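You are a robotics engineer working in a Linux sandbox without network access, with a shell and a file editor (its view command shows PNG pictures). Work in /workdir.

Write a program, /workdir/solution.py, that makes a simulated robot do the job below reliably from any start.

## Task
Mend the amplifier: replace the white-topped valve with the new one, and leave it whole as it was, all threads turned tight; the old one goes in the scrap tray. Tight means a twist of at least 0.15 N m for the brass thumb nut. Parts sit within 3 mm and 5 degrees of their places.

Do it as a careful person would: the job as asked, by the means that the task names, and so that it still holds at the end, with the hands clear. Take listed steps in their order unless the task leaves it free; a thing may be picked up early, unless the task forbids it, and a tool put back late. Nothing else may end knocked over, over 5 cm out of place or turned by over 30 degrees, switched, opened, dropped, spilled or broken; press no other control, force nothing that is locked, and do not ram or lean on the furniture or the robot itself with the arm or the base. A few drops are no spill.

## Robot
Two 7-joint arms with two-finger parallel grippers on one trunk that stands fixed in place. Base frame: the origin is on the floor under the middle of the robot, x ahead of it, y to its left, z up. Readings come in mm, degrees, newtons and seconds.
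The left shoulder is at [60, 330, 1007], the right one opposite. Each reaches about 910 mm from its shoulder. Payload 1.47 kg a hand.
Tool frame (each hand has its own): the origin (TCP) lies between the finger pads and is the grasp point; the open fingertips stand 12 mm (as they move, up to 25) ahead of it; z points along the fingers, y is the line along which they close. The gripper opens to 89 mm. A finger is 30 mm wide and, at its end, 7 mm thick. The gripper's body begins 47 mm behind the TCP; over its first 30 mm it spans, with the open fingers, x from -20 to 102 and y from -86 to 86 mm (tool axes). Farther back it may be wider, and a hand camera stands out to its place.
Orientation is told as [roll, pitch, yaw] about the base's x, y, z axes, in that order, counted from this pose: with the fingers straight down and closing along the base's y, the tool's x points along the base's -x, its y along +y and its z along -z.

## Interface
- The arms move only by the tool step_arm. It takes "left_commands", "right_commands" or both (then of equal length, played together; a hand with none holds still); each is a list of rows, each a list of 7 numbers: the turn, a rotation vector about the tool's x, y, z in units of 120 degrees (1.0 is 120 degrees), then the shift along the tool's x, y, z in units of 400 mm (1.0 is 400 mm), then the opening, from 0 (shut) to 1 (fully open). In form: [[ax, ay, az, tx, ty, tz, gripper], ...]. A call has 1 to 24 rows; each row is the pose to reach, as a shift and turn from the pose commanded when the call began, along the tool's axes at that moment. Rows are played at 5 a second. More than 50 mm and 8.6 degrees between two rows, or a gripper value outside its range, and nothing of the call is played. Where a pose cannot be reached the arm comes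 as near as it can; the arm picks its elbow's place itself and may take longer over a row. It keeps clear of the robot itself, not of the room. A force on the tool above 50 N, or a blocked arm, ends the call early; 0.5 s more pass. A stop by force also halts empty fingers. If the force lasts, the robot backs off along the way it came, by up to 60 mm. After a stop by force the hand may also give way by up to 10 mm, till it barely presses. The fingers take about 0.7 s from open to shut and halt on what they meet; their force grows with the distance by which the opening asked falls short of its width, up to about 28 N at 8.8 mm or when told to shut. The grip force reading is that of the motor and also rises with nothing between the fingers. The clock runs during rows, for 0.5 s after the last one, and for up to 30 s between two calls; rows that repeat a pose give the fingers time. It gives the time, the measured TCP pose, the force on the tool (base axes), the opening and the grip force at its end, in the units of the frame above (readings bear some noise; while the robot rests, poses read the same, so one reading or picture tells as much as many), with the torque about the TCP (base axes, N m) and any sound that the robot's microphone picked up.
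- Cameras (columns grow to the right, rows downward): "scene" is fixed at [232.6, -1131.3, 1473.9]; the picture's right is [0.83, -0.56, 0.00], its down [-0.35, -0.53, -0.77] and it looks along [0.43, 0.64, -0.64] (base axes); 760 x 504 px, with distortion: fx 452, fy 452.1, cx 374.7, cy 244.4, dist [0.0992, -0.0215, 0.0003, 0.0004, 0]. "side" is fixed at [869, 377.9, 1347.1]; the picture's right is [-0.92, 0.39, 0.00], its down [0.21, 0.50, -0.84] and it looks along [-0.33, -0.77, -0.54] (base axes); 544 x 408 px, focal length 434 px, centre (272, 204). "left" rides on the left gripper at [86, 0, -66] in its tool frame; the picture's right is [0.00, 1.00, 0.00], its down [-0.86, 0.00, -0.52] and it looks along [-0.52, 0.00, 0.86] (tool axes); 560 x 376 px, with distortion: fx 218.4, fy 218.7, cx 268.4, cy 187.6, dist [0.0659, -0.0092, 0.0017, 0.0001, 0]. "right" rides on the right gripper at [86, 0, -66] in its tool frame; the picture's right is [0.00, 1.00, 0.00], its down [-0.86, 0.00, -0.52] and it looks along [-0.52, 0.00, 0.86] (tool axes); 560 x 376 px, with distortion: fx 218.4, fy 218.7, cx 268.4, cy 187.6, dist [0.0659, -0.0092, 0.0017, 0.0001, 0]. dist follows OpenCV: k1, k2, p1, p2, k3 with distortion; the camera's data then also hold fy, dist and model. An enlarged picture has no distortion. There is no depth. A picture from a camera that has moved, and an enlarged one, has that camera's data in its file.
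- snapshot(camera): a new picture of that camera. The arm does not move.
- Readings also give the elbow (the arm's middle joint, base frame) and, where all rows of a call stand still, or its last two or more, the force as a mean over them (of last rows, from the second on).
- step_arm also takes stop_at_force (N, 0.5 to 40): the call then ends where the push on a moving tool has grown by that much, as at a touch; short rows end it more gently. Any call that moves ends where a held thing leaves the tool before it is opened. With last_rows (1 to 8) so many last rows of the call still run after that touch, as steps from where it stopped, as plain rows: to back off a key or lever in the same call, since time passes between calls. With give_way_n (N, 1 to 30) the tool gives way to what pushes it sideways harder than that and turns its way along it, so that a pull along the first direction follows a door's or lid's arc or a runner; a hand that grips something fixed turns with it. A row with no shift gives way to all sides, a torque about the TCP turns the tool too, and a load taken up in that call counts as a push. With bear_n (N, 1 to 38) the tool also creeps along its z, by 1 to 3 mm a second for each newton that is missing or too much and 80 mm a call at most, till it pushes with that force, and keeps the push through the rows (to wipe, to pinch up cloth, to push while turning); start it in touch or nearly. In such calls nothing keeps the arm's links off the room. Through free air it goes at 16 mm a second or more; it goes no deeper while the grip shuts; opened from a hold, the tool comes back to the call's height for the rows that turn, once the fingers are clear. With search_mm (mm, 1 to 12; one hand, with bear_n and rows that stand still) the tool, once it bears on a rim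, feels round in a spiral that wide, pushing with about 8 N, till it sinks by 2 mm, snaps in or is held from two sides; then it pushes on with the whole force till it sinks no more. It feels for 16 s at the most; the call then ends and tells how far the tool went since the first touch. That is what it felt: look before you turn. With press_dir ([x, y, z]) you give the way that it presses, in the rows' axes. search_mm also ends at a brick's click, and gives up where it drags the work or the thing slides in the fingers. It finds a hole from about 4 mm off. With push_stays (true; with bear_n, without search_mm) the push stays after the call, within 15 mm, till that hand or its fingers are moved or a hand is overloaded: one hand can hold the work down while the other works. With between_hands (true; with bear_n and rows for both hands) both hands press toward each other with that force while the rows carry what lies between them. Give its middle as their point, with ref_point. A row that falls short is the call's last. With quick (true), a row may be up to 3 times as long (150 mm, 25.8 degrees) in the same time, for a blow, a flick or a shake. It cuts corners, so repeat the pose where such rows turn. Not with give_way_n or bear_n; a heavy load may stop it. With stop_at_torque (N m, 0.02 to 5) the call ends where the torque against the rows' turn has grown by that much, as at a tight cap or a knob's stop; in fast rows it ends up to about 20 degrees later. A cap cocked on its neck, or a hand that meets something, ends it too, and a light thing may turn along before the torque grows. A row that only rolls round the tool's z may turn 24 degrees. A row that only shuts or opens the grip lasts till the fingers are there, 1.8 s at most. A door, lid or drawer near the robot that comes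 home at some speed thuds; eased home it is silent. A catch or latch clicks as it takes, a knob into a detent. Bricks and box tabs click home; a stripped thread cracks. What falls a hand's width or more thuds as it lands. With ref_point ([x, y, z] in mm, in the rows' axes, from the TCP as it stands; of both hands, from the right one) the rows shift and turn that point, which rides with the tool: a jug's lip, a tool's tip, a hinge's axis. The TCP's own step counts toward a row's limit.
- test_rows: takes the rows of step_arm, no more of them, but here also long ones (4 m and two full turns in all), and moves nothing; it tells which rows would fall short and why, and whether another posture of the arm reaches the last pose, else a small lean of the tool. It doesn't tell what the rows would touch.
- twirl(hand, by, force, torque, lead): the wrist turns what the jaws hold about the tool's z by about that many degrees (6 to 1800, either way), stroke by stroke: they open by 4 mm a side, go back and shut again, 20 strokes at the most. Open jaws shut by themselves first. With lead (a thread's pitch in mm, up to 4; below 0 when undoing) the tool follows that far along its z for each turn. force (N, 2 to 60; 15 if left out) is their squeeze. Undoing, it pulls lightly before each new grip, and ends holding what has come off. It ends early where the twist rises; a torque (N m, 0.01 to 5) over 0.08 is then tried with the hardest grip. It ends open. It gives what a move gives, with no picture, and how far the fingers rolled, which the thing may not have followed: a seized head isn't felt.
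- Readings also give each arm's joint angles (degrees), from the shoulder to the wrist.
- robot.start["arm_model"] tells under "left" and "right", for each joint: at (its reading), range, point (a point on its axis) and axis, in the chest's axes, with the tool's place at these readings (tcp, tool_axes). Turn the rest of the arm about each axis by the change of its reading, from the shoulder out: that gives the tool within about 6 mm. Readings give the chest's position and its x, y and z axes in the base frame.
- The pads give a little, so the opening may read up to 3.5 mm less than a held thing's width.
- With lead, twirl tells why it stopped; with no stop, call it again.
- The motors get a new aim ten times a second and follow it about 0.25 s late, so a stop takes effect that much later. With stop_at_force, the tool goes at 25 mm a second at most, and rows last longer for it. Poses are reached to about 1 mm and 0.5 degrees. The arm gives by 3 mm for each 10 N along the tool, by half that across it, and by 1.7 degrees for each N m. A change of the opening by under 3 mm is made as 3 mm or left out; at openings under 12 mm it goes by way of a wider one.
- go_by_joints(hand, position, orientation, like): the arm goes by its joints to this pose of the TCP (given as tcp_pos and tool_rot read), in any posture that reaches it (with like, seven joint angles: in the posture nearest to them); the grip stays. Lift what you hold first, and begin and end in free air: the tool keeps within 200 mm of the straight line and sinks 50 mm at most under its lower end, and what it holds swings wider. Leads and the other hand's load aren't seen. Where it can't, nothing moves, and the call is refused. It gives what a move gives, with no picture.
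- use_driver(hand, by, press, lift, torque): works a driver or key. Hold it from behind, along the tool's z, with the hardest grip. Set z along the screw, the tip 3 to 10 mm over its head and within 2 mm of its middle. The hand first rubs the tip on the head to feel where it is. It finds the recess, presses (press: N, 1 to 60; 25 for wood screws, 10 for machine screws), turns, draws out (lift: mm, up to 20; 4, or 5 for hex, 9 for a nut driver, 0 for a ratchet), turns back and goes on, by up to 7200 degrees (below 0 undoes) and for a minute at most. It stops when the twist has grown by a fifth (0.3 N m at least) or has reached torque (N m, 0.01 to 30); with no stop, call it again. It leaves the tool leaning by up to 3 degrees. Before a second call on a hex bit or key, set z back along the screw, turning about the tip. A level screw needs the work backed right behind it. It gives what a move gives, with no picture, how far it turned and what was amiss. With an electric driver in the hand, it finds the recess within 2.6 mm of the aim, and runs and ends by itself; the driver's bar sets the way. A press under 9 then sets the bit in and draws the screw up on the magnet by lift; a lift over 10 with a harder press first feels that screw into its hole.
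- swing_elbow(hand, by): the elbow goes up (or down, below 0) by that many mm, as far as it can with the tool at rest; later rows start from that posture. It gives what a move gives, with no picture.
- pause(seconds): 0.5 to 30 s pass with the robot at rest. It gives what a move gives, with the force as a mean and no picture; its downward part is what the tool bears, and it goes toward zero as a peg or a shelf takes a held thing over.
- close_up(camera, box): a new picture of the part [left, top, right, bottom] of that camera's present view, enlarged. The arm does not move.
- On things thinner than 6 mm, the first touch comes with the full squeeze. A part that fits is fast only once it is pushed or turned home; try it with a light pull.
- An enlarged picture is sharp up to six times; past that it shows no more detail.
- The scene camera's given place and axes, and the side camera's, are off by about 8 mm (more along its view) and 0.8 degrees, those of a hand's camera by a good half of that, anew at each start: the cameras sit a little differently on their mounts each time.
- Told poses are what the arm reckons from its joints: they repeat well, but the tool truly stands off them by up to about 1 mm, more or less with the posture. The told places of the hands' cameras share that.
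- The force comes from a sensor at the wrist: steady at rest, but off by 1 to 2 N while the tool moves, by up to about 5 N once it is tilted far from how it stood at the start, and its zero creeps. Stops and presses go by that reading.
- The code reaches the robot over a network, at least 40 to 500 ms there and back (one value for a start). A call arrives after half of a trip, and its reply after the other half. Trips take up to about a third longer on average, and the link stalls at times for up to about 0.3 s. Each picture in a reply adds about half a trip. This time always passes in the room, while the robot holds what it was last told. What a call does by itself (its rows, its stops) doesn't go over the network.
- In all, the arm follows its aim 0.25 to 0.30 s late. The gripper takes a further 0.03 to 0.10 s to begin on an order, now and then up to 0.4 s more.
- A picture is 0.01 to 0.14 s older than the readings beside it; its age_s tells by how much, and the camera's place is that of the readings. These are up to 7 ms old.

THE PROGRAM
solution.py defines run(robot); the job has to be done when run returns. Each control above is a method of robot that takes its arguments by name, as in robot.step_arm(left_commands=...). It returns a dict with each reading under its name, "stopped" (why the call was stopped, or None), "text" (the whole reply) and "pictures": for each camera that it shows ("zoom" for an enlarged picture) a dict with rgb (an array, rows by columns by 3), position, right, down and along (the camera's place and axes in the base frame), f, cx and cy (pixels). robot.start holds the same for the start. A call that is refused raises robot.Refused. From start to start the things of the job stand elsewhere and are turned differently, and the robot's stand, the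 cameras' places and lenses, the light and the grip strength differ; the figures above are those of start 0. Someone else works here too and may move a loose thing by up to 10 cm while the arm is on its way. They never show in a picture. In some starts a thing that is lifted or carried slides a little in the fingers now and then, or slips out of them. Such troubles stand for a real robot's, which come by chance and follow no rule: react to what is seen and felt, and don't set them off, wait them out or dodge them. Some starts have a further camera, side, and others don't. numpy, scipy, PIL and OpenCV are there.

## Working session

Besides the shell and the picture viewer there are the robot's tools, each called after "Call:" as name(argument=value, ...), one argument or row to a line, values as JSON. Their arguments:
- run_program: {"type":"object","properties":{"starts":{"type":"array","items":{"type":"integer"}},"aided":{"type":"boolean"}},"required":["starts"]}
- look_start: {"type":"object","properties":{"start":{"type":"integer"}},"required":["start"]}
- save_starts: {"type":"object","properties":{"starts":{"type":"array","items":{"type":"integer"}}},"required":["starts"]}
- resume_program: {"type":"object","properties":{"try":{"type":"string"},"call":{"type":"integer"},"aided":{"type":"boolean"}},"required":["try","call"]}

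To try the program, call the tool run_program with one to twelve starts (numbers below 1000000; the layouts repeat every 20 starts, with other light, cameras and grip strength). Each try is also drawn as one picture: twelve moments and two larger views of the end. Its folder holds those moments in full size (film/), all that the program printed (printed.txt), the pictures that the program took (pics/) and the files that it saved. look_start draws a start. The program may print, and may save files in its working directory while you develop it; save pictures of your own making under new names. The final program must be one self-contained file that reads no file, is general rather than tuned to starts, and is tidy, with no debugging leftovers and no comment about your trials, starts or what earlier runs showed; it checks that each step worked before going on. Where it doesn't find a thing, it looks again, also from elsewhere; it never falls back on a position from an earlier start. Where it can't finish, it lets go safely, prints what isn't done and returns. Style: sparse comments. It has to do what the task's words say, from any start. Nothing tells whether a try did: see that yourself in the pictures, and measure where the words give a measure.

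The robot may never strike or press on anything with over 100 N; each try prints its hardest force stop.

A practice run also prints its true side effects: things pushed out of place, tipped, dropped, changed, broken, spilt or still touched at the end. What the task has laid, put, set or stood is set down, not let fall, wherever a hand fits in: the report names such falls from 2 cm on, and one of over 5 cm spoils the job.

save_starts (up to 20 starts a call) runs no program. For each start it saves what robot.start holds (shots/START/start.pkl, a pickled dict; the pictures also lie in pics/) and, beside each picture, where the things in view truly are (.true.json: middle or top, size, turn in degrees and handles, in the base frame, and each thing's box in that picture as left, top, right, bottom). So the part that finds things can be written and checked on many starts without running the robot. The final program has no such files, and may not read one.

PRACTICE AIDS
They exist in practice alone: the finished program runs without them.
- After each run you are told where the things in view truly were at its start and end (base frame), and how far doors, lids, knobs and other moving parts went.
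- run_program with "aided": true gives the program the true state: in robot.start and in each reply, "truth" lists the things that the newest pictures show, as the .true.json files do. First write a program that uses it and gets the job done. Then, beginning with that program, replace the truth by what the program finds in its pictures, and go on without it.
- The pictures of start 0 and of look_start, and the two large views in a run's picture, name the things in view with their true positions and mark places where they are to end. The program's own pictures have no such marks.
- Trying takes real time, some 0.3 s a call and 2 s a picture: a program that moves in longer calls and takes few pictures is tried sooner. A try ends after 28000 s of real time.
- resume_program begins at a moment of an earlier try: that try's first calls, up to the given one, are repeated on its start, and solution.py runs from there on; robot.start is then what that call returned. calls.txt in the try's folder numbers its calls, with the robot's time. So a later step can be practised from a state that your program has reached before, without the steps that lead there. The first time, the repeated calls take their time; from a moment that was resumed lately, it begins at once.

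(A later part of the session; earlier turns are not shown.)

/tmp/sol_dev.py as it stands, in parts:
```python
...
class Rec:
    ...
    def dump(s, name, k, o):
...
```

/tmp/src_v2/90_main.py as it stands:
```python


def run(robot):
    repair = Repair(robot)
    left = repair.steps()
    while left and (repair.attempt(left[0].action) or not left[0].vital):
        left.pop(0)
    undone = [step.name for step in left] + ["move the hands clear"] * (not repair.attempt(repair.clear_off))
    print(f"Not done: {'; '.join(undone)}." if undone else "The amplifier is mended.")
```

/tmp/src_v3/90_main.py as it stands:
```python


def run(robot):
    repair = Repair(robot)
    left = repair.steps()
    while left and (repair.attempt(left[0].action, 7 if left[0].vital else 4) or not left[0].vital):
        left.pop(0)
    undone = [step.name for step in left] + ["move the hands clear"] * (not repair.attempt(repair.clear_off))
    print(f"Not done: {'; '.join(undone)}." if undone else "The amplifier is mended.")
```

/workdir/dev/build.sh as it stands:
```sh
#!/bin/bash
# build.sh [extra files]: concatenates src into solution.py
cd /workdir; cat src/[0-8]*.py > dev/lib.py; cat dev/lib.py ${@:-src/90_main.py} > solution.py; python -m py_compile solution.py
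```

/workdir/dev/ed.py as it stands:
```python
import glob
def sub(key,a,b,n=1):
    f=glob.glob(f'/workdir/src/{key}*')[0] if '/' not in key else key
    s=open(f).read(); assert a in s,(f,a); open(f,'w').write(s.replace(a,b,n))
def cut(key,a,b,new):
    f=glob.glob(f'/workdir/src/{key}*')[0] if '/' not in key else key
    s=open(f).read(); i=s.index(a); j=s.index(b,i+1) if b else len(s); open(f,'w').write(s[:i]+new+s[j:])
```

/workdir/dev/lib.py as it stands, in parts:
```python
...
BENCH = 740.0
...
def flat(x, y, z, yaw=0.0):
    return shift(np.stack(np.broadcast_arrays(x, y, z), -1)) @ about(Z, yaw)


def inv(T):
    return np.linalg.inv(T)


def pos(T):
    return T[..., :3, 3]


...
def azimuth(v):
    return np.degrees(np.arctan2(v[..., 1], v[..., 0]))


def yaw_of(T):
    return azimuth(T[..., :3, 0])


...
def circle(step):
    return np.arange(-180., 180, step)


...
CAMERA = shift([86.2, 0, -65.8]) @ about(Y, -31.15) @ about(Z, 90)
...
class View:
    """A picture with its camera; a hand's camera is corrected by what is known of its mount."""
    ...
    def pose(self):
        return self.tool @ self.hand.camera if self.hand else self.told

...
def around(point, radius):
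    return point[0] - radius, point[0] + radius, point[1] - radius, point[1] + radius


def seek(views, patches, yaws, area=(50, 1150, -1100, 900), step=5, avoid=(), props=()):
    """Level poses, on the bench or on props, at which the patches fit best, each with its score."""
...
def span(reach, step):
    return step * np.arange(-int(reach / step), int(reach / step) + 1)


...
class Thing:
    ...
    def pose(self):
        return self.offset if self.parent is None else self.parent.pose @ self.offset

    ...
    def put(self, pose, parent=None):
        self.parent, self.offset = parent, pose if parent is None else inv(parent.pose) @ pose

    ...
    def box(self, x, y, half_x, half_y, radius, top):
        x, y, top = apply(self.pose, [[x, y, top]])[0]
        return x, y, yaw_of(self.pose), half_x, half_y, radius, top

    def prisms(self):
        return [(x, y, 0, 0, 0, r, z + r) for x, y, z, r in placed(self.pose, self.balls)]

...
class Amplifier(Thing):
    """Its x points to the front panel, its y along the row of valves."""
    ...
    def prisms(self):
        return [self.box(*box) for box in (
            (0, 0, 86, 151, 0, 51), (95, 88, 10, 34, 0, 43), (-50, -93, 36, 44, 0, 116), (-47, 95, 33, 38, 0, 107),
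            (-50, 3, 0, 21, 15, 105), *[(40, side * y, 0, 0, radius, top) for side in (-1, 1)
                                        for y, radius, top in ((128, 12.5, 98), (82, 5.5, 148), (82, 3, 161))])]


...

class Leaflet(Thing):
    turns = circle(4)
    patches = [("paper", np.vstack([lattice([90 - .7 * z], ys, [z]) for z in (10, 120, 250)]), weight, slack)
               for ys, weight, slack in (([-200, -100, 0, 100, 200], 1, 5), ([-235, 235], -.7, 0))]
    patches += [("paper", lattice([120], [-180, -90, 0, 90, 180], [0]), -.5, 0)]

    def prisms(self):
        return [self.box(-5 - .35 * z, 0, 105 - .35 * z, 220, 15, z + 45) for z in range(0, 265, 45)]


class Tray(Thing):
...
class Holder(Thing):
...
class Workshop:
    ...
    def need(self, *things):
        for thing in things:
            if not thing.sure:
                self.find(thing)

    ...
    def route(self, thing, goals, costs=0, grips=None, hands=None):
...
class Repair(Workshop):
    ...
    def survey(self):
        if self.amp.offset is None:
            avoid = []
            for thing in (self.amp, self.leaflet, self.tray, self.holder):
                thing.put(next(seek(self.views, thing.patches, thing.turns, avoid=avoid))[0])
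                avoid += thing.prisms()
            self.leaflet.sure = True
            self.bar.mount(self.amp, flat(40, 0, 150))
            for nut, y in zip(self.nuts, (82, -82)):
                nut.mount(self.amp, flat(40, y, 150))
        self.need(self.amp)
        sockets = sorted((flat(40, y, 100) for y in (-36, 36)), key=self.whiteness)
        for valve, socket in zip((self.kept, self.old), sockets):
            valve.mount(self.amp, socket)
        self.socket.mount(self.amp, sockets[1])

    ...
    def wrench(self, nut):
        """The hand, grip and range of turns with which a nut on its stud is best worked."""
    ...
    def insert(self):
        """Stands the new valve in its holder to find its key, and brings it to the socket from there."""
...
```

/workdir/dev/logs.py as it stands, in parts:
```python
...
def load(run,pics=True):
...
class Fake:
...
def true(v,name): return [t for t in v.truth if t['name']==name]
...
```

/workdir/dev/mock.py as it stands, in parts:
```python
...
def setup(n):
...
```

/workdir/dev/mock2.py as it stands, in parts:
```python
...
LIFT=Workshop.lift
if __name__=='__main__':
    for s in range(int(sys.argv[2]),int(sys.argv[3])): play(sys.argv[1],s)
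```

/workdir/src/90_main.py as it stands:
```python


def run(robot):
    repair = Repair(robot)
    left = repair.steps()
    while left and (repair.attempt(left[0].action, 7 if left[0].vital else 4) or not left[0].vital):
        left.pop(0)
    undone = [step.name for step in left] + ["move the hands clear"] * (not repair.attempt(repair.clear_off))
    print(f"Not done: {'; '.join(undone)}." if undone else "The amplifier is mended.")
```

View /workdir/shots/94/pics/000_scene.png

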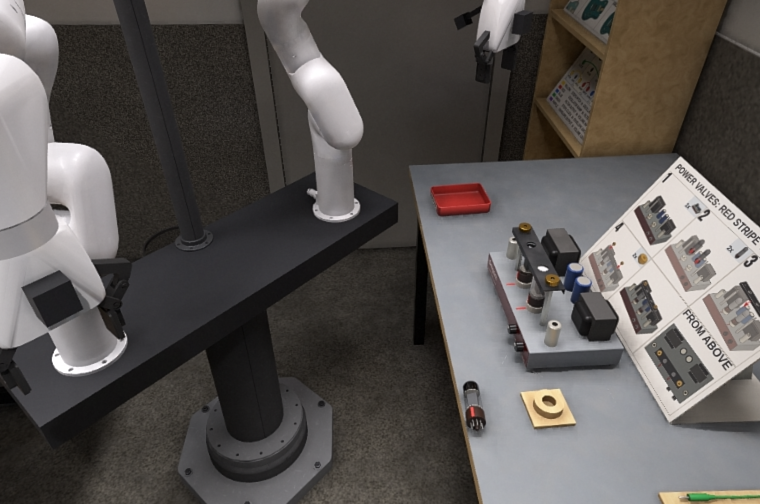

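```bash
cd /workdir; sed -n 60,80p dev/mock.py; cat runs/048_start94/pics/000_left.json; echo; cat > dev/mk_leaf.py <<'E'
import sys,glob,json,re,pickle; sys.path.insert(0,'/workdir/dev')
from logs import *
T={}
for d in sorted(glob.glob('runs/*')):
    n=int(d.split('start')[1])%20
    if n in T: continue
    try: R=load(d[5:],False)
    except Exception: continue
    for r in R:
        for t in r[3].get('truth') or []:
            if t['name']=='amplifier leaflet': T[n]=t
for f in glob.glob('shots/*/pics/*.true.json'):
    for t in json.load(open(f))['things']:
        if t['name']=='amplifier leaflet': T.setdefault(int(f.split('/')[1])%20,t)
LAY=pickle.load(open('dev/lay2.pkl','rb'))
for n in range(20): print(n,{k:v for k,v in T.get(n,{}).items() if k in('centre','yaw','size','tilt')},LAY[n]['amp'])
pickle.dump(T,open('dev/leaf.pkl','wb'))
E
time python dev/mk_leaf.py
```

```text
        return real_seek(views,patches,yaws,*a,**k)
    L.seek=seek; L.overhead=lambda views,*a,**k:real_over([v for v in views if v.rgb.any()],*a,**k)
    def fit(t,v,reach):
        if t in R.true and t.parent is None:
            return (R.true[t],.9) if gap(R.true[t],t.pose)<reach+8 else (t.pose,.1)
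        return t.pose,.9
    Thing.fit=Nut.fit=Valve.fit=fit; Valve.stripe=lambda t,v:0. if t.keyed or abs(wrap(yaw_of(t.pose)-yaw_of(w.amp.pose)))<5 or getattr(t,'seen',0) else setattr(t,'seen',1) or 37.*n%360
    def cal(s,h,*a):
        s.switch(h); h.held or h.set_jaws(JAWS); p=apply(s.amp.pose,[[0,0,110]])[0]
        assert sum(h.face(p,230,25,azimuth(p-h.chain.shoulder)+d) for d in(-120,-40,40,120))>2
        h.calibrated=s.amp.sure=True; s.amp.put(R.true[s.amp]); return True
    Workshop.calibrate=cal; Repair.whiteness=lambda s,k:k[1,3]
    lift=Workshop.lift
    def lift2(h,t,*a): R.true.pop(t,None); R.log.append('%s%s%.0f'%(t.name[0],h.name[0].upper(),slant(inv(inv(t.pose)@h.pose)@DOWN))); lift(w,h,t,*a)
    w.lift=lift2
    return R,w
def go(n,prep=None):
    R,w=setup(n); t0=time.time()
    if prep: prep(R,w)
    try:
        for name,step,vital in w.steps()+[Step('clear',w.clear_off)]:
{"position": [295.2, 516.3, 1198.8], "right": [-0.0004, 1.0, 0.002], "down": [0.8564, -0.0007, 0.5164], "along": [0.5164, 0.0019, -0.8564], "f": 218.4, "cx": 268.4, "cy": 187.6, "fy": 218.7, "dist": [0.0659, -0.0092, 0.0017, 0.0001, 0], "model": "radial", "age_s": 0.031}
0 {'centre': [971.0, -591.0, 873.0], 'size': [420.0, 193.0, 265.0], 'yaw': -96.0, 'tilt': 0} (706.0, -376.0, -99.0)
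1 {'centre': [636.0, -668.0, 873.0], 'size': [420.0, 193.0, 265.0], 'yaw': -151.0, 'tilt': 0} (405.0, -480.0, -141.0)
2 {'centre': [970.0, -380.0, 873.0], 'size': [420.0, 193.0, 265.0], 'yaw': -99.0, 'tilt': 0} (694.0, -275.0, -82.0)
3 {'centre': [933.0, -291.0, 873.0], 'size': [420.0, 193.0, 265.0], 'yaw': -83.0, 'tilt': 0} (681.0, -245.0, -93.0)
4 {'centre': [938.0, -17.0, 873.0], 'size': [420.0, 193.0, 265.0], 'yaw': -95.0, 'tilt': 0} (661.0, 7.0, -92.0)
5 {'centre': [959.0, -296.0, 873.0], 'size': [420.0, 193.0, 265.0], 'yaw': -89.0, 'tilt': 0} (667.0, -226.0, -111.0)
6 {'centre': [932.0, -26.0, 873.0], 'size': [420.0, 193.0, 265.0], 'yaw': -90.0, 'tilt': 0} (696.0, 86.0, -104.0)
7 {'centre': [942.0, 289.0, 873.0], 'size': [420.0, 193.0, 265.0], 'yaw': -82.0, 'tilt': 0} (662.0, 187.0, -76.0)
8 {'centre': [971.0, -51.0, 873.0], 'size': [420.0, 193.0, 265.0], 'yaw': -102.0, 'tilt': 0} (672.0, -141.0, -110.0)
9 {'centre': [801.0, -641.0, 873.0], 'size': [420.0, 193.0, 265.0], 'yaw': -147.0, 'tilt': 0} (579.0, -430.0, -115.0)
10 {'centre': [1015.0, -402.0, 873.0], 'size': [420.0, 193.0, 265.0], 'yaw': -84.0, 'tilt': 0} (732.0, -383.0, -75.0)
11 {'centre': [960.0, 131.0, 873.0], 'size': [420.0, 193.0, 265.0], 'yaw': -91.0, 'tilt': 0} (678.0, 70.0, -48.0)
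12 {'centre': [992.0, 0.0, 873.0], 'size': [420.0, 193.0, 265.0], 'yaw': -96.0, 'tilt': 0} (705.0, 185.0, -66.0)
13 {'centre': [1027.0, -132.0, 873.0], 'size': [420.0, 193.0, 265.0], 'yaw': -95.0, 'tilt': 0} (702.0, -179.0, -90.0)
14 {'centre': [857.0, 442.0, 873.0], 'size': [420.0, 193.0, 265.0], 'yaw': -45.0, 'tilt': 0} (664.0, 334.0, -44.0)
15 {'centre': [968.0, -253.0, 873.0], 'size': [420.0, 193.0, 265.0], 'yaw': -87.0, 'tilt': 0} (693.0, -189.0, -58.0)
16 {'centre': [944.0, 134.0, 873.0], 'size': [420.0, 193.0, 265.0], 'yaw': -74.0, 'tilt': 0} (648.0, 203.0, -106.0)
17 {'centre': [956.0, 14.0, 873.0], 'size': [420.0, 193.0, 265.0], 'yaw': -89.0, 'tilt': 0} (679.0, 51.0, -54.0)
18 {'centre': [972.0, -290.0, 873.0], 'size': [420.0, 193.0, 265.0], 'yaw': -85.0, 'tilt': 0} (666.0, -101.0, -76.0)
19 {'centre': [969.0, -98.0, 873.0], 'size': [420.0, 193.0, 265.0], 'yaw': -80.0, 'tilt': 0} (688.0, -93.0, -80.0)
real	0m1.445s
user	0m0.602s
sys	0m0.856s
```

```bash
cd /workdir; cat > dev/t_leaf.py <<'E'
import sys,glob,json,re,pickle,os; sys.path.insert(0,'/workdir/dev')
from logs import *; import lib as L; from lib import *
np.set_printoptions(precision=1, suppress=True, linewidth=170)
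TR=pickle.load(open('dev/leaf.pkl','rb')); LAY=pickle.load(open('dev/lay2.pkl','rb'))
def view(f):
    p=json.load(open(f)); p['rgb']=cv2.imread(f[:-4]+'png')[...,::-1].copy(); c=f[:-5].split('_')[-1]; h=None
    if c in('left','right'):
        h=Fake(L); h.pose=View(p).told@inv(CAMERA)
    v=View(p,h); v.cam=c; return v
DIRS={}
for d in sorted(glob.glob('runs/*')):
    n=int(d.split('start')[1]); fs=[f for f in sorted(glob.glob(d+'/pics/*.json')) if 'true' not in f]
    if os.path.exists(d+'/pics/000_scene.json') and (n not in DIRS or len(fs)>8 and not d.startswith(('runs/045','runs/046','runs/047'))): DIRS[n]=fs
def start(n): return [view(f) for f in DIRS[n] if '/000_' in f]
def cal(n): return [view(f) for f in [f for f in DIRS[n] if '/000_' not in f and 'zoom' not in f][:4]]
def true(n): t=TR[n%20]; return flat(*t['centre'][:2],BENCH,t['yaw']-90)
def amp(n): a=LAY[n%20]['amp']; return flat(a[0],a[1],BENCH,a[2]-90)
if __name__=='__main__':
  for n in sorted(DIRS,key=lambda n:(n%20,n))[int(sys.argv[1])::2]:
    V=start(n); a,l=Amplifier('a'),Leaflet('l'); A,sa=next(seek(V,a.patches,a.turns)); a.put(A)
    T,s=next(seek(V,l.patches,l.turns,avoid=a.prisms())); E=inv(true(n))@T; EA=inv(amp(n))@A
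    print(n%20,n,len(V),'leaf %.2f'%s,pos(E)[:2],'%.0f'%yaw_of(E),' amp %.2f'%sa,pos(EA)[:2],'%.0f'%yaw_of(EA),flush=True)
E
export OMP_NUM_THREADS=1; nproc; time (python -W ignore dev/t_leaf.py 0 > /tmp/l0.txt & python -W ignore dev/t_leaf.py 1 > /tmp/l1.txt; wait); cat /tmp/l0.txt /tmp/l1.txt | sort -n -k1,1 -k2,2 | tr -d '[]' | awk '{bad=($6^2+$7^2>35^2||$8^2>12^2); n++; if(bad)print} END{print n}'; cat /tmp/l0.txt /tmp/l1.txt | tr -d '[]' | awk '{if($11^2+$12^2>30^2||$13^2>9^2)print "AMP",$0}'
```

```text
1
2 62 4 leaf 0.77  10.4 -33.8 -3  amp 0.89 10.3  8.7 -4
2 82 4 leaf 0.73 42.9 16.9 1  amp 0.77 26.5 16.5 -12
4 144 4 leaf 0.72 -113.1    8.2 -179  amp 0.80 10.9  2.4 -2
5 85 4 leaf 0.76 -90.2  45.6 175  amp 0.77 -1.4  9.1 5
6 126 4 leaf 0.67 47.  9. 0  amp 0.73 11.7 19.4 -2
7 127 4 leaf 0.70 -109.9   -5.8 176  amp 0.68  19.4 -13.1 -2
9 9 4 leaf 0.72   4.8 -49.6 -3  amp 0.79 12.4 -5.3 -3
9 89 4 leaf 0.71 45.6 13.3 1  amp 0.72  3.3 -9.5 -3
10 10 4 leaf 0.68 44.5 -6.7 -2  amp 0.71 9.9 9.8 1
11 11 4 leaf 0.66 -5.8 45.9 1  amp 0.71 11.9 16.2 -6
11 151 4 leaf 0.61 35.2 -8.4 -3  amp 0.67  4.8 15.8 2
13 133 4 leaf 0.68 61.1 13.4 1  amp 0.63 22.  1. 0
14 14 4 leaf 0.65 38.2  0.  3  amp 0.79 12.7 -0.2 -2
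14 54 4 leaf 0.67 34.6 10.6 3  amp 0.78  2.3 10.6 2
14 94 4 leaf 0.52 -43.1  31.8 123  amp 0.76 -1.3  7.1 10
15 95 4 leaf 0.67 39.1 20.  -7  amp 0.83 20.6 17.8 -4
16 16 4 leaf 0.78 35.2 -0.7 -0  amp 0.78 16.5  7.8 -4
16 76 4 leaf 0.70 38.6 -6.9 -0  amp 0.75 17.9  3.  -0
17 137 4 leaf 0.61   5.8 -11.1 15  amp 0.64  7.9 -4.5 -0
19 39 4 leaf 0.75 38.8 -4.8 2  amp 0.76  7.4 -4.3 2
19 139 4 leaf 0.75 58.5 -8.3 2  amp 0.79 20.7 13.6 -2
140
AMP 9 129 4 leaf 0.84 16.7 -3.7 1  amp 0.71 -3.   4.1 -11
AMP 11 91 4 leaf 0.79   0.2 -14.  -3  amp 0.73 -11.9  -2.7 -10
AMP 14 94 4 leaf 0.52 -43.1  31.8 123  amp 0.76 -1.3  7.1 10
AMP 2 22 4 leaf 0.83 20.5 -1.8 1  amp 0.73  6.  14.3 -12
AMP 2 82 4 leaf 0.73 42.9 16.9 1  amp 0.77 26.5 16.5 -12
real	3m21.385s
user	6m32.495s
sys	0m1.849s
```

```bash
cd /workdir; cat > dev/t_leaf2.py <<'E'
from t_leaf import *
for n in sorted(DIRS,key=lambda n:(n%20,n))[int(sys.argv[1])::2]:
    V=start(n); a,l=Amplifier('a'),Leaflet('l'); a.put(amp(n)); out=[]
    for W in (V,V+cal(n)):
        T,s=next(seek(W,l.patches,azimuth(-pos(a.pose))+span(60,4),around(pos(a.pose),480),avoid=a.prisms())); E=inv(true(n))@T
        out+=['%.2f %.0f %.0f %.0f |'%(s,*pos(E)[:2],yaw_of(E))]
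    print(n%20,n,len(V),*out,flush=True)
E
export OMP_NUM_THREADS=1; time (python -W ignore dev/t_leaf2.py 0 > /tmp/l0.txt & python -W ignore dev/t_leaf2.py 1 > /tmp/l1.txt; wait); cat /tmp/l0.txt /tmp/l1.txt | sort -n -k1,1 -k2,2 | awk '{bad=($5^2+$6^2>35^2||$7^2>10^2||$10^2+$11^2>35^2||$12^2>10^2); n++; a+=$5;b+=$10;c+=$5^2;d+=$10^2;e+=$7^2;f+=$12^2; if(bad)print} END{print n,a/n,b/n,sqrt(c/n),sqrt(d/n),sqrt(e/n),sqrt(f/n)}'; cat /tmp/l0.txt /tmp/l1.txt | awk '{print $3}' | sort | uniq -c; grep -A3 "def span" src/10*
```

```text
2 82 4 0.75 44 17 -1 | 0.72 7 -9 -1 |
3 3 4 0.76 3 -37 1 | 0.74 1 -47 -3 |
3 123 4 0.70 34 -25 1 | 0.63 42 -6 1 |
4 144 4 0.69 37 -1 -2 | 0.69 12 -3 2 |
6 126 4 0.66 51 13 -1 | 0.65 51 13 -1 |
9 89 4 0.71 45 3 0 | 0.63 45 3 0 |
9 109 4 0.68 32 29 0 | 0.66 16 4 0 |
10 10 4 0.66 42 -8 -2 | 0.72 13 -0 2 |
10 50 4 0.66 11 30 -2 | 0.66 53 -5 -2 |
13 133 4 0.67 64 18 3 | 0.66 59 12 3 |
14 14 4 0.66 36 18 2 | 0.64 33 -0 2 |
14 54 4 0.67 36 11 2 | 0.62 36 11 2 |
15 35 4 0.70 35 -6 -2 | 0.69 35 -6 -2 |
15 95 4 0.70 51 18 -2 | 0.65 51 13 -2 |
16 16 4 0.75 36 -4 1 | 0.70 38 1 1 |
16 76 4 0.68 36 -4 1 | 0.63 39 5 1 |
17 137 4 0.62 2 8 11 | 0.62 7 3 11 |
19 39 4 0.73 37 4 2 | 0.69 40 -12 -2 |
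19 139 4 0.72 56 -5 2 | 0.68 61 -6 2 |
140 15.0429 13.9 20.0264 18.5176 2.63357 2.37096
    140 4
real	2m20.790s
user	4m28.939s
sys	0m2.849s
```

```bash
cd /workdir; python - <<'E'
import sys; sys.path.insert(0,'dev')
from ed import *
sub('40','''class Leaflet(Thing):
    turns = circle(4)
''','''class Leaflet(Thing):
    """Its x points to the reader; it looks much the same from behind."""
''')
sub('40','''    def prisms(self):
        return [self.box(-5 - .35 * z''','''    def prisms(self):
        return [self.box(-5 - .35 * z''')
sub('70','''                thing.put(next(seek(self.views, thing.patches, thing.turns, avoid=avoid))[0])
''','''                turns = azimuth(-pos(self.amp.pose)) + span(60, 4) if thing is self.leaflet else thing.turns
                thing.put(next(seek(self.views, thing.patches, turns, avoid=avoid))[0])
''')
E
dev/build.sh; cat > dev/t_leaf3.py <<'E'
from t_leaf import *
import mock
for n in range(20):
    R,w=mock.setup(n); w.survey(); w.need(w.holder,w.tray); out=[]
    for e in ((0,0,0),(65,0,0),(65,40,10),(65,-40,-10),(65,40,-10),(65,-40,10),(100,0,0)):
        w.leaflet.put(true(n)@flat(e[0],e[1],0,e[2])); s=''
        for nut in w.nuts:
            try: k=w.wrench(nut); s+='%s%.0f '%(k.hand.name[0],k.high-k.low)
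            except Setback: s+='NONE '
        b=w.route(w.bar,w.bar.pose[None]).cost
        out.append(s+'b%.0f'%b)
    print(n,' | '.join(out),flush=True)
E
time python -W ignore dev/t_leaf3.py
```

```text
0 r292 r296 b1 | r292 r296 b1 | r292 r296 b1 | r292 r296 b1 | r292 r296 b1 | r292 r296 b1 | r292 r296 b1
1 r292 r292 b1 | r292 r292 b1 | r292 r292 b1 | r292 r292 b1 | r292 r292 b1 | r292 r292 b1 | r292 r292 b1
2 r296 r296 b1 | r296 r296 b1 | r296 r296 b1 | r296 r296 b1 | r296 r296 b1 | r296 r296 b1 | r296 r296 b1
3 r296 r296 b2 | r296 r296 b2 | r296 r296 b2 | r296 r296 b2 | r296 r296 b2 | r296 r296 b2 | r296 r296 b2
4 r292 l292 b1 | r292 l292 b1 | r292 l292 b1 | r292 l292 b1 | r292 l292 b1 | r292 l292 b1 | r292 l292 b1
5 r292 r296 b2 | r292 r296 b2 | r292 r296 b2 | r292 r296 b2 | r292 r296 b2 | r292 r296 b2 | r292 r296 b2
6 l292 l296 b1 | l292 l296 b1 | l292 l296 b1 | l292 l296 b1 | l292 l296 b1 | l292 l296 b1 | l292 l296 b1
7 l296 l292 b1 | l296 l292 b1 | l296 l292 b1 | l296 l292 b1 | l296 l292 b1 | l296 l292 b1 | l296 l292 b1
8 r296 r296 b2 | r296 r296 b2 | r296 r296 b2 | r296 r296 b2 | r296 r296 b2 | r296 r296 b2 | r296 r296 b2
9 r292 r296 b1 | r292 r296 b1 | r292 r296 b1 | r292 r296 b1 | r292 r296 b1 | r292 r296 b1 | r292 r296 b1
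10 r296 r292 b1 | r296 r292 b1 | r296 r292 b1 | r296 r292 b1 | r296 r292 b1 | r296 r292 b1 | r296 r292 b1
11 r112 l296 b1 | r112 l296 b1 | r112 l296 b1 | r112 l296 b1 | r112 l296 b1 | r112 l296 b1 | r112 l296 b1
12 l296 l296 b1 | l296 l296 b1 | l296 l296 b1 | l296 l296 b1 | l296 l296 b1 | l296 l296 b1 | l296 l296 b1
13 r292 r292 b2 | r292 r292 b2 | r292 r292 b2 | r292 r292 b2 | r292 r292 b2 | r292 r292 b2 | r292 r292 b2
14 l292 l292 b1 | l292 l292 b1 | l292 l292 b1 | l292 l292 b1 | l292 l292 b1 | l292 l292 b1 | l292 l292 b1
15 r296 r292 b2 | r296 r292 b2 | r296 r292 b2 | r296 r292 b2 | r296 r292 b2 | r296 r292 b2 | r296 r292 b2
16 l296 l296 b1 | l296 l296 b1 | l296 l296 b1 | l296 l296 b1 | l296 l296 b1 | l296 l296 b1 | l296 l296 b1
17 r136 l296 b1 | r136 l296 b1 | r136 l296 b1 | r136 l296 b1 | r136 l296 b1 | r136 l296 b1 | r136 l296 b1
18 r296 r292 b2 | r296 r292 b2 | r296 r292 b2 | r296 r292 b2 | r296 r292 b2 | r296 r292 b2 | r296 r292 b2
19 r296 r292 b2 | r296 r292 b2 | r296 r292 b2 | r296 r292 b2 | r296 r292 b2 | r296 r292 b2 | r296 r292 b2
real	6m53.958s
user	6m51.287s
sys	0m1.203s
```

```bash
cd /workdir; cat > dev/t_noside.py <<'E'
from t_leaf import *
for n in [n for n in sorted(DIRS,key=lambda n:(n%20,n)) if n>=40]:
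    V=[v for v in start(n) if v.cam!='side']; out=[]; avoid=[]; l=LAY[n%20]
    a=Amplifier('a')
    for t,tr in ((a,amp(n)),(Leaflet('l'),true(n)),(Tray('t'),flat(*l['tray'][:2],BENCH)),(Holder('h'),flat(*l['holder'][:2],BENCH))):
        turns=azimuth(-pos(a.pose))+span(60,4) if isinstance(t,Leaflet) else t.turns
        T,s=next(seek(V,t.patches,turns,avoid=avoid)); t.put(T); avoid+=t.prisms(); E=inv(tr)@T
        out+=['%.2f %.0f %.0f %.0f |'%(s,*pos(E)[:2],yaw_of(E))]
    print(n%20,n,len(V),*out,flush=True)
E
time python -W ignore dev/t_noside.py > /tmp/l0.txt; cat /tmp/l0.txt | awk '{bad=($5^2+$6^2>45^2||$7^2>15^2||$10^2+$11^2>70^2||$12^2>14^2||$15^2+$16^2>50^2||$20^2+$21^2>50^2); n++; if(bad)print} END{print n}'
```

```text
100
real	4m56.651s
user	4m55.160s
sys	0m0.562s
```

```bash
cd /workdir; dev/build.sh; awk 'length>120' solution.py | wc -l; cp solution.py dev/solution_v4.py; rm -rf /tmp/src_v4; cp -r src /tmp/src_v4; diff dev/solution_v3.py solution.py
```

```text
0
670c670
<     turns = circle(4)
---
>     """Its x points to the reader; it looks much the same from behind."""
1780c1780,1781
<                 thing.put(next(seek(self.views, thing.patches, thing.turns, avoid=avoid))[0])
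---
>                 turns = azimuth(-pos(self.amp.pose)) + span(60, 4) if thing is self.leaflet else thing.turns
>                 thing.put(next(seek(self.views, thing.patches, turns, avoid=avoid))[0])
```

Call:
run_program(
  starts=[94,96,97,98,99,160,161,162,163,154,171,169],
)

```text
start 94: the program ran to its end; ended at 806 s after 361 calls; force stops 0; side effects: none; picture: runs/050_start94/film.png
truly, at the start (base frame, mm): valve power amplifier middle [664.0, 334.0, 821.0], turned -44.0 degrees; retaining bar middle [637.0, 305.0, 884.0], turned -44.0 degrees; valve middle [611.0, 330.0, 840.0], turned -44.0 degrees; valve middle [690.0, 33.0, 755.0], turned 41.0 degrees; brass thumb nut middle [578.0, 362.0, 897.0], turned -44.0 degrees; brass thumb nut middle [696.0, 248.0, 897.0], turned -44.0 degrees; white-topped valve middle [663.0, 280.0, 840.0], turned -44.0 degrees; poweramp scrap top [292.0, 564.0, 744.0], turned -41.0 degrees; scrap tray middle [292.0, 564.0, 755.0], turned -41.0 degrees
truly, at the end (base frame, mm): valve power amplifier middle [664.0, 334.0, 821.0], turned -44.0 degrees; retaining bar middle [637.0, 306.0, 884.0], turned -44.0 degrees; valve middle [611.0, 330.0, 840.0], turned -44.0 degrees; valve middle [662.0, 280.0, 840.0], turned -44.0 degrees; brass thumb nut middle [578.0, 362.0, 897.0], turned 118.0 degrees; brass thumb nut middle [696.0, 248.0, 897.0], turned 145.0 degrees; white-topped valve middle [289.0, 554.0, 759.0], turned 146.0 degrees; poweramp scrap top [292.0, 564.0, 744.0], turned -41.0 degrees; scrap tray middle [292.0, 564.0, 755.0], turned -41.0 degrees
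truly, parts that move: power amplifier level knob turns from 0 (shut) to 270 (open) degrees: 100 at the start, 100 to 100 on the way, 100 at the end; power amplifier presence knob turns from 0 (shut) to 270 (open) degrees: 100 at the start, 100 to 100 on the way, 100 at the end
The amplifier is mended.

start 96: the program ran to its end; ended at 873 s after 436 calls; force stops 0; side effects: none; picture: runs/050_start96/film.png
truly, at the start (base frame, mm): valve power amplifier middle [648.0, 203.0, 821.0], turned -106.0 degrees; retaining bar middle [609.0, 214.0, 884.0], turned -106.0 degrees; valve middle [620.0, 249.0, 840.0], turned -106.0 degrees; valve middle [534.0, -185.0, 755.0], turned -23.0 degrees; brass thumb nut middle [633.0, 293.0, 897.0], turned -106.0 degrees; brass thumb nut middle [586.0, 136.0, 897.0], turned -106.0 degrees; white-topped valve middle [599.0, 180.0, 840.0], turned -106.0 degrees; poweramp scrap top [658.0, 469.0, 744.0], turned -67.0 degrees; power amplifier presence knob middle [526.0, 117.0, 771.0], turned to 100.0 degrees (shut 0.0, open 270.0); power amplifier level knob middle [539.0, 160.0, 771.0], turned to 100.0 degrees (shut 0.0, open 270.0); scrap tray middle [658.0, 469.0, 755.0], turned -67.0 degrees; valve holder middle [638.0, -219.0, 752.0], turned -103.0 degrees
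truly, at the end (base frame, mm): valve power amplifier middle [648.0, 203.0, 821.0], turned -106.0 degrees; retaining bar middle [609.0, 214.0, 884.0], turned -107.0 degrees; valve middle [620.0, 249.0, 840.0], turned -106.0 degrees; valve middle [600.0, 180.0, 840.0], turned -107.0 degrees; brass thumb nut middle [633.0, 293.0, 897.0], turned -53.0 degrees; brass thumb nut middle [586.0, 136.0, 897.0], turned 101.0 degrees; white-topped valve middle [665.0, 476.0, 759.0], turned 134.0 degrees; poweramp scrap top [658.0, 469.0, 744.0], turned -67.0 degrees
truly, parts that move: power amplifier presence knob turns from 0 (shut) to 270 (open) degrees: 100 at the start, 100 to 100 on the way, 100 at the end; power amplifier level knob turns from 0 (shut) to 270 (open) degrees: 100 at the start, 100 to 100 on the way, 100 at the end
Setback: the first nut slipped out of the fingers
The amplifier is mended.

start 97: the program ran to its end; ended at 1376 s after 564 calls; force stops 0; side effects: none; picture: runs/050_start97/film.png
truly, at the start (base frame, mm): valve power amplifier middle [679.0, 51.0, 821.0], turned -54.0 degrees; retaining bar middle [646.0, 27.0, 884.0], turned -54.0 degrees; valve middle [625.0, 57.0, 840.0], turned -54.0 degrees; valve middle [533.0, -357.0, 755.0], turned 50.0 degrees; brass thumb nut middle [599.0, 94.0, 897.0], turned -54.0 degrees; brass thumb nut middle [694.0, -39.0, 897.0], turned -54.0 degrees; white-topped valve middle [667.0, -2.0, 840.0], turned -54.0 degrees; poweramp scrap top [658.0, 396.0, 744.0], turned -87.0 degrees
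truly, at the end (base frame, mm): valve power amplifier middle [679.0, 50.0, 821.0], turned -54.0 degrees; retaining bar middle [647.0, 27.0, 884.0], turned -54.0 degrees; valve middle [625.0, 57.0, 840.0], turned -54.0 degrees; valve middle [667.0, -2.0, 840.0], turned -54.0 degrees; brass thumb nut middle [599.0, 94.0, 897.0], turned 78.0 degrees; brass thumb nut middle [694.0, -39.0, 897.0], turned 85.0 degrees; white-topped valve middle [665.0, 388.0, 759.0], turned 53.0 degrees; poweramp scrap top [658.0, 396.0, 744.0], turned -87.0 degrees
truly, parts that move: power amplifier level knob turns from 0 (shut) to 270 (open) degrees: 100 at the start, 100 to 100 on the way, 100 at the end; power amplifier presence knob turns from 0 (shut) to 270 (open) degrees: 100 at the start, 100 to 100 on the way, 100 at the end
Setback: the fingers missed the first nut
Setback: the first nut could not be laid on the bench
Setback: the first nut needs another grip
The amplifier is mended.

start 98: the program ran to its end; ended at 780 s after 349 calls; force stops 0; side effects: none; picture: runs/050_start98/film.png
truly, at the start (base frame, mm): valve power amplifier middle [666.0, -101.0, 821.0], turned -76.0 degrees; retaining bar middle [628.0, -111.0, 884.0], turned -76.0 degrees; valve middle [619.0, -76.0, 840.0], turned -76.0 degrees; valve middle [745.0, -479.0, 755.0], turned 158.0 degrees; brass thumb nut middle [607.0, -32.0, 897.0], turned -76.0 degrees; brass thumb nut middle [648.0, -191.0, 897.0], turned -76.0 degrees; white-topped valve middle [637.0, -146.0, 840.0], turned -76.0 degrees; poweramp scrap top [595.0, 220.0, 744.0], turned -104.0 degrees; power amplifier level knob middle [595.0, -194.0, 771.0], turned to 100.0 degrees (shut 0.0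, open 270.0); power amplifier presence knob middle [606.0, -237.0, 771.0], turned to 100.0 degrees (shut 0.0, open 270.0); scrap tray middle [595.0, 220.0, 755.0], turned -104.0 degrees
truly, at the end (base frame, mm): valve power amplifier middle [666.0, -101.0, 821.0], turned -76.0 degrees; retaining bar middle [628.0, -112.0, 884.0], turned -75.0 degrees; valve middle [619.0, -76.0, 840.0], turned -76.0 degrees; valve middle [636.0, -146.0, 840.0], turned -76.0 degrees; brass thumb nut middle [607.0, -32.0, 897.0], turned 43.0 degrees; brass thumb nut middle [648.0, -191.0, 897.0], turned 129.0 degrees; white-topped valve middle [603.0, 224.0, 759.0], turned 82.0 degrees; poweramp scrap top [595.0, 220.0, 744.0], turned -104.0 degrees
truly, parts that move: power amplifier level knob turns from 0 (shut) to 270 (open) degrees: 100 at the start, 100 to 100 on the way, 100 at the end; power amplifier presence knob turns from 0 (shut) to 270 (open) degrees: 100 at the start, 100 to 100 on the way, 100 at the end
The amplifier is mended.

start 99: the program ran to its end; ended at 2123 s after 867 calls; force stops 0; side effects: none; picture: runs/050_start99/film.png
truly, at the start (base frame, mm): valve power amplifier middle [688.0, -93.0, 821.0], turned -80.0 degrees; retaining bar middle [649.0, -100.0, 884.0], turned -80.0 degrees; valve middle [643.0, -65.0, 840.0], turned -80.0 degrees; valve middle [728.0, -374.0, 755.0], turned -178.0 degrees; brass thumb nut middle [635.0, -19.0, 897.0], turned -80.0 degrees; brass thumb nut middle [663.0, -181.0, 897.0], turned -80.0 degrees; white-topped valve middle [655.0, -135.0, 840.0], turned -80.0 degrees; poweramp scrap top [655.0, 300.0, 744.0], turned -101.0 degrees
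truly, at the end (base frame, mm): valve power amplifier middle [688.0, -93.0, 821.0], turned -80.0 degrees; retaining bar middle [602.0, -55.0, 796.0], turned -84.0 degrees; valve middle [643.0, -65.0, 840.0], turned -80.0 degrees; valve middle [656.0, -135.0, 840.0], turned -80.0 degrees; brass thumb nut middle [600.0, 121.0, 746.0], turned 48.0 degrees; brass thumb nut middle [741.0, -302.0, 746.0], turned -142.0 degrees; white-topped valve middle [659.0, 297.0, 759.0], turned -124.0 degrees; poweramp scrap top [655.0, 300.0, 744.0], turned -101.0 degrees
truly, parts that move: power amplifier presence knob turns from 0 (shut) to 270 (open) degrees: 100 at the start, 100 to 100 on the way, 100 at the end; power amplifier level knob turns from 0 (shut) to 270 (open) degrees: 100 at the start, 100 to 100 on the way, 100 at the end
Setback: the bar slipped out of the fingers
Setback: the bar was not found
Setback: the bar was not found
Setback: the bar was not found
Setback: the bar was not found
Setback: the bar was not found
Setback: the bar was not found
Not done: put the bar back; tighten the second nut; tighten the nuts; see the old valve in the scrap tray.

start 160: the program ran to its end; ended at 801 s after 368 calls; force stops 0; side effects: none; picture: runs/050_start160/film.png
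truly, at the start (base frame, mm): valve power amplifier middle [706.0, -376.0, 821.0], turned -99.0 degrees; retaining bar middle [666.0, -370.0, 884.0], turned -99.0 degrees; valve middle [672.0, -334.0, 840.0], turned -99.0 degrees; valve middle [516.0, -828.0, 755.0], turned -2.0 degrees; brass thumb nut middle [678.0, -289.0, 897.0], turned -99.0 degrees; brass thumb nut middle [654.0, -451.0, 897.0], turned -99.0 degrees; white-topped valve middle [661.0, -405.0, 840.0], turned -99.0 degrees; poweramp scrap top [627.0, -109.0, 744.0], turned -113.0 degrees; scrap tray middle [627.0, -109.0, 755.0], turned -113.0 degrees; power amplifier presence knob middle [597.0, -478.0, 771.0], turned to 100.0 degrees (shut 0.0, open 270.0); power amplifier level knob middle [604.0, -433.0, 771.0], turned to 100.0 degrees (shut 0.0, open 270.0)
truly, at the end (base frame, mm): valve power amplifier middle [706.0, -376.0, 821.0], turned -99.0 degrees; retaining bar middle [666.0, -369.0, 884.0], turned -98.0 degrees; valve middle [672.0, -334.0, 840.0], turned -99.0 degrees; valve middle [660.0, -405.0, 840.0], turned -98.0 degrees; brass thumb nut middle [679.0, -289.0, 897.0], turned 74.0 degrees; brass thumb nut middle [654.0, -451.0, 897.0], turned 100.0 degrees; white-topped valve middle [627.0, -117.0, 759.0], turned -149.0 degrees; poweramp scrap top [627.0, -109.0, 744.0], turned -113.0 degrees
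truly, parts that move: power amplifier presence knob turns from 0 (shut) to 270 (open) degrees: 100 at the start, 100 to 100 on the way, 100 at the end; power amplifier level knob turns from 0 (shut) to 270 (open) degrees: 100 at the start, 100 to 100 on the way, 100 at the end
Setback: the first nut slipped out of the fingers
The amplifier is mended.

start 161: the program ran to its end; ended at 914 s after 362 calls; force stops 0; side effects: none; picture: runs/050_start161/film.png
truly, at the start (base frame, mm): valve power amplifier middle [405.0, -480.0, 821.0], turned -141.0 degrees; retaining bar middle [380.0, -448.0, 884.0], turned -141.0 degrees; valve middle [408.0, -426.0, 840.0], turned -141.0 degrees; valve middle [191.0, -714.0, 755.0], turned -137.0 degrees; brass thumb nut middle [444.0, -397.0, 897.0], turned -141.0 degrees; brass thumb nut middle [316.0, -500.0, 897.0], turned -141.0 degrees; white-topped valve middle [352.0, -471.0, 840.0], turned -141.0 degrees; poweramp scrap top [659.0, -165.0, 744.0], turned -133.0 degrees; power amplifier level knob middle [291.0, -453.0, 771.0], turned to 100.0 degrees (shut 0.0, open 270.0); power amplifier presence knob middle [256.0, -482.0, 771.0], turned to 100.0 degrees (shut 0.0, open 270.0)
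truly, at the end (base frame, mm): valve power amplifier middle [405.0, -479.0, 821.0], turned -141.0 degrees; retaining bar middle [381.0, -449.0, 884.0], turned -141.0 degrees; valve middle [408.0, -426.0, 840.0], turned -141.0 degrees; valve middle [352.0, -471.0, 840.0], turned -138.0 degrees; brass thumb nut middle [444.0, -397.0, 897.0], turned 54.0 degrees; brass thumb nut middle [316.0, -500.0, 897.0], turned -27.0 degrees; white-topped valve middle [657.0, -175.0, 759.0], turned -169.0 degrees; poweramp scrap top [659.0, -165.0, 744.0], turned -133.0 degrees; power amplifier level knob middle [291.0, -453.0, 771.0], turned to 100.0 degrees (shut 0.0, open 270.0); power amplifier presence knob middle [256.0, -482.0, 771.0], turned to 100.0 degrees (shut 0.0, open 270.0)
truly, parts that move: power amplifier level knob turns from 0 (shut) to 270 (open) degrees: 100 at the start, 100 to 100 on the way, 100 at the end; power amplifier presence knob turns from 0 (shut) to 270 (open) degrees: 100 at the start, 100 to 100 on the way, 100 at the end
Setback: the new valve slipped out of the fingers
The amplifier is mended.

start 162: the program ran to its end; ended at 790 s after 339 calls; force stops 0; side effects: none; picture: runs/050_start162/film.png
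truly, at the start (base frame, mm): valve power amplifier middle [694.0, -275.0, 821.0], turned -82.0 degrees; retaining bar middle [654.0, -281.0, 884.0], turned -82.0 degrees; valve middle [649.0, -245.0, 840.0], turned -82.0 degrees; valve middle [663.0, -617.0, 761.0], turned 49.0 degrees; brass thumb nut middle [643.0, -199.0, 897.0], turned -82.0 degrees; brass thumb nut middle [665.0, -362.0, 897.0], turned -82.0 degrees; white-topped valve middle [659.0, -316.0, 840.0], turned -82.0 degrees; poweramp scrap top [631.0, 64.0, 744.0], turned -76.0 degrees; scrap tray middle [631.0, 64.0, 755.0], turned -76.0 degrees; power amplifier level knob middle [612.0, -359.0, 771.0], turned to 100.0 degrees (shut 0.0, open 270.0)
truly, at the end (base frame, mm): valve power amplifier middle [694.0, -275.0, 821.0], turned -82.0 degrees; retaining bar middle [654.0, -282.0, 884.0], turned -83.0 degrees; valve middle [649.0, -245.0, 840.0], turned -82.0 degrees; valve middle [659.0, -316.0, 840.0], turned -79.0 degrees; brass thumb nut middle [643.0, -199.0, 897.0], turned 58.0 degrees; brass thumb nut middle [665.0, -362.0, 897.0], turned 98.0 degrees; white-topped valve middle [631.0, 57.0, 759.0], turned -112.0 degrees; poweramp scrap top [631.0, 64.0, 744.0], turned -76.0 degrees
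truly, parts that move: power amplifier level knob turns from 0 (shut) to 270 (open) degrees: 100 at the start, 100 to 100 on the way, 100 at the end; power amplifier presence knob turns from 0 (shut) to 270 (open) degrees: 100 at the start, 100 to 100 on the way, 100 at the end
The amplifier is mended.

start 163: the program ran to its end; ended at 878 s after 357 calls; force stops 0; side effects: none; picture: runs/050_start163/film.png
truly, at the start (base frame, mm): valve power amplifier middle [681.0, -245.0, 821.0], turned -93.0 degrees; retaining bar middle [641.0, -243.0, 884.0], turned -93.0 degrees; valve middle [643.0, -207.0, 840.0], turned -93.0 degrees; valve middle [603.0, -633.0, 755.0], turned -93.0 degrees; brass thumb nut middle [645.0, -162.0, 897.0], turned -93.0 degrees; brass thumb nut middle [637.0, -325.0, 897.0], turned -93.0 degrees; white-topped valve middle [639.0, -279.0, 840.0], turned -93.0 degrees; poweramp scrap top [624.0, 204.0, 744.0], turned -68.0 degrees
truly, at the end (base frame, mm): valve power amplifier middle [681.0, -245.0, 821.0], turned -93.0 degrees; retaining bar middle [642.0, -243.0, 884.0], turned -93.0 degrees; valve middle [643.0, -207.0, 840.0], turned -93.0 degrees; valve middle [639.0, -279.0, 840.0], turned -92.0 degrees; brass thumb nut middle [645.0, -161.0, 897.0], turned 63.0 degrees; brass thumb nut middle [637.0, -325.0, 897.0], turned -6.0 degrees; white-topped valve middle [632.0, 198.0, 759.0], turned -102.0 degrees; poweramp scrap top [624.0, 204.0, 744.0], turned -68.0 degrees
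truly, parts that move: power amplifier level knob turns from 0 (shut) to 270 (open) degrees: 100 at the start, 100 to 100 on the way, 100 at the end; power amplifier presence knob turns from 0 (shut) to 270 (open) degrees: 100 at the start, 100 to 100 on the way, 100 at the end
Setback: the first nut is no longer in its place
The amplifier is mended.

start 154: the program ran to its end; ended at 1528 s after 570 calls; force stops 0; side effects: none; picture: runs/050_start154/film.png
truly, at the start (base frame, mm): valve power amplifier middle [664.0, 334.0, 821.0], turned -44.0 degrees; retaining bar middle [637.0, 305.0, 884.0], turned -44.0 degrees; valve middle [611.0, 330.0, 840.0], turned -44.0 degrees; valve middle [690.0, 33.0, 755.0], turned 41.0 degrees; brass thumb nut middle [578.0, 362.0, 897.0], turned -44.0 degrees; brass thumb nut middle [696.0, 248.0, 897.0], turned -44.0 degrees; white-topped valve middle [663.0, 280.0, 840.0], turned -44.0 degrees; poweramp scrap top [292.0, 564.0, 744.0], turned -41.0 degrees; power amplifier level knob middle [652.0, 218.0, 771.0], turned to 100.0 degrees (shut 0.0, open 270.0)
truly, at the end (base frame, mm): valve power amplifier middle [664.0, 334.0, 821.0], turned -44.0 degrees; retaining bar middle [637.0, 305.0, 884.0], turned -44.0 degrees; valve middle [611.0, 330.0, 840.0], turned -44.0 degrees; valve middle [662.0, 280.0, 840.0], turned -44.0 degrees; brass thumb nut middle [578.0, 362.0, 897.0], turned 69.0 degrees; brass thumb nut middle [640.0, 512.0, 751.0], turned -113.0 degrees; white-topped valve middle [282.0, 555.0, 759.0], turned -50.0 degrees; poweramp scrap top [292.0, 564.0, 744.0], turned -41.0 degrees; scrap tray middle [292.0, 564.0, 755.0], turned -41.0 degrees
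truly, parts that move: power amplifier level knob turns from 0 (shut) to 270 (open) degrees: 100 at the start, 100 to 100 on the way, 100 at the end; power amplifier presence knob turns from 0 (shut) to 270 (open) degrees: 100 at the start, 100 to 100 on the way, 100 at the end
Setback: the first nut slipped out of the fingers
Setback: the first nut was not found
Setback: the first nut was not found
Setback: the first nut was not found
Setback: the bar slipped out of the fingers
Setback: the first nut could not be laid on the bench
Setback: the first nut could not be laid on the bench
Setback: the first nut could not be laid on the bench
Setback: the first nut could not be laid on the bench
Setback: the first nut could not be laid on the bench
Setback: the first nut could not be laid on the bench
Setback: the first nut could not be laid on the bench
Setback: the first nut could not be laid on the bench
Setback: the first nut could not be laid on the bench
Setback: the first nut could not be laid on the bench
Setback: the first nut could not be laid on the bench
Not done: tighten the nuts; see the old valve in the scrap tray.

start 171: the program ran to its end; ended at 1134 s after 446 calls; force stops 0; side effects: none; picture: runs/050_start171/film.png
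truly, at the start (base frame, mm): valve power amplifier middle [678.0, 70.0, 821.0], turned -48.0 degrees; retaining bar middle [648.0, 43.0, 884.0], turned -48.0 degrees; valve middle [624.0, 70.0, 840.0], turned -48.0 degrees; valve middle [531.0, -219.0, 755.0], turned 7.0 degrees; brass thumb nut middle [594.0, 105.0, 897.0], turned -48.0 degrees; brass thumb nut middle [703.0, -18.0, 897.0], turned -48.0 degrees; white-topped valve middle [672.0, 16.0, 840.0], turned -48.0 degrees; poweramp scrap top [643.0, 463.0, 744.0], turned -61.0 degrees
truly, at the end (base frame, mm): valve power amplifier middle [678.0, 70.0, 821.0], turned -49.0 degrees; retaining bar middle [648.0, 42.0, 884.0], turned -49.0 degrees; valve middle [624.0, 70.0, 840.0], turned -49.0 degrees; valve middle [672.0, 16.0, 840.0], turned -48.0 degrees; brass thumb nut middle [594.0, 105.0, 897.0], turned 101.0 degrees; brass thumb nut middle [703.0, -18.0, 897.0], turned -45.0 degrees; white-topped valve middle [643.0, 474.0, 759.0], turned -25.0 degrees; poweramp scrap top [643.0, 463.0, 744.0], turned -61.0 degrees
truly, parts that move: power amplifier level knob turns from 0 (shut) to 270 (open) degrees: 100 at the start, 100 to 100 on the way, 100 at the end; power amplifier presence knob turns from 0 (shut) to 270 (open) degrees: 100 at the start, 100 to 100 on the way, 100 at the end
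The amplifier is mended.

start 169: the program ran to its end; ended at 6360 s after 1393 calls; force stops 0; side effects: poweramp nut on the floor; picture: runs/050_start169/film.png
truly, at the start (base frame, mm): valve power amplifier middle [579.0, -430.0, 821.0], turned -115.0 degrees; retaining bar middle [543.0, -413.0, 884.0], turned -115.0 degrees; valve middle [558.0, -381.0, 840.0], turned -115.0 degrees; valve middle [458.0, -657.0, 755.0], turned 140.0 degrees; brass thumb nut middle [578.0, -339.0, 897.0], turned -115.0 degrees; brass thumb nut middle [508.0, -487.0, 897.0], turned -115.0 degrees; white-topped valve middle [528.0, -446.0, 840.0], turned -115.0 degrees; poweramp scrap top [893.0, -92.0, 744.0], turned -124.0 degrees; power amplifier level knob middle [465.0, -456.0, 771.0], turned to 100.0 degrees (shut 0.0, open 270.0); power amplifier presence knob middle [446.0, -497.0, 771.0], turned to 100.0 degrees (shut 0.0, open 270.0); valve holder middle [362.0, -575.0, 752.0], turned -107.0 degrees
truly, at the end (base frame, mm): valve power amplifier middle [579.0, -430.0, 821.0], turned -115.0 degrees; retaining bar middle [543.0, -413.0, 884.0], turned -116.0 degrees; valve middle [558.0, -381.0, 840.0], turned -115.0 degrees; valve middle [527.0, -446.0, 840.0], turned -115.0 degrees; brass thumb nut middle [176.0, 345.0, 11.0], turned -26.0 degrees; brass thumb nut middle [508.0, -487.0, 897.0], turned 7.0 degrees; white-topped valve middle [899.0, -87.0, 759.0], turned -88.0 degrees; poweramp scrap top [893.0, -92.0, 744.0], turned -124.0 degrees; power amplifier presence knob middle [446.0, -497.0, 771.0], turned to 100.0 degrees (shut 0.0, open 270.0); power amplifier level knob middle [465.0, -456.0, 771.0], turned to 100.0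 degrees (shut 0.0, open 270.0); valve holder middle [362.0, -575.0, 752.0], turned -107.0 degrees
truly, parts that move: power amplifier level knob turns from 0 (shut) to 270 (open) degrees: 100 at the start, 100 to 100 on the way, 100 at the end; power amplifier presence knob turns from 0 (shut) to 270 (open) degrees: 100 at the start, 100 to 100 on the way, 100 at the end
Setback: the second nut slipped out of the fingers
Setback: the second nut was not found
Setback: the second nut was not found
Setback: the second nut was not found
Setback: the second nut was not found
Setback: the second nut was not found
Setback: the second nut was not found
Setback: the second nut was not found
Setback: the second nut was not found
Setback: the second nut was not found
Setback: the second nut was not found
Setback: the second nut was not found
Setback: the second nut was not found
Setback: the second nut was not found
Setback: the second nut was not found
Setback: the second nut was not found
Setback: the second nut was not found
Setback: the second nut was not found
Setback: the second nut was not found
Not done: tighten the nuts; see the old valve in the scrap tray.
```

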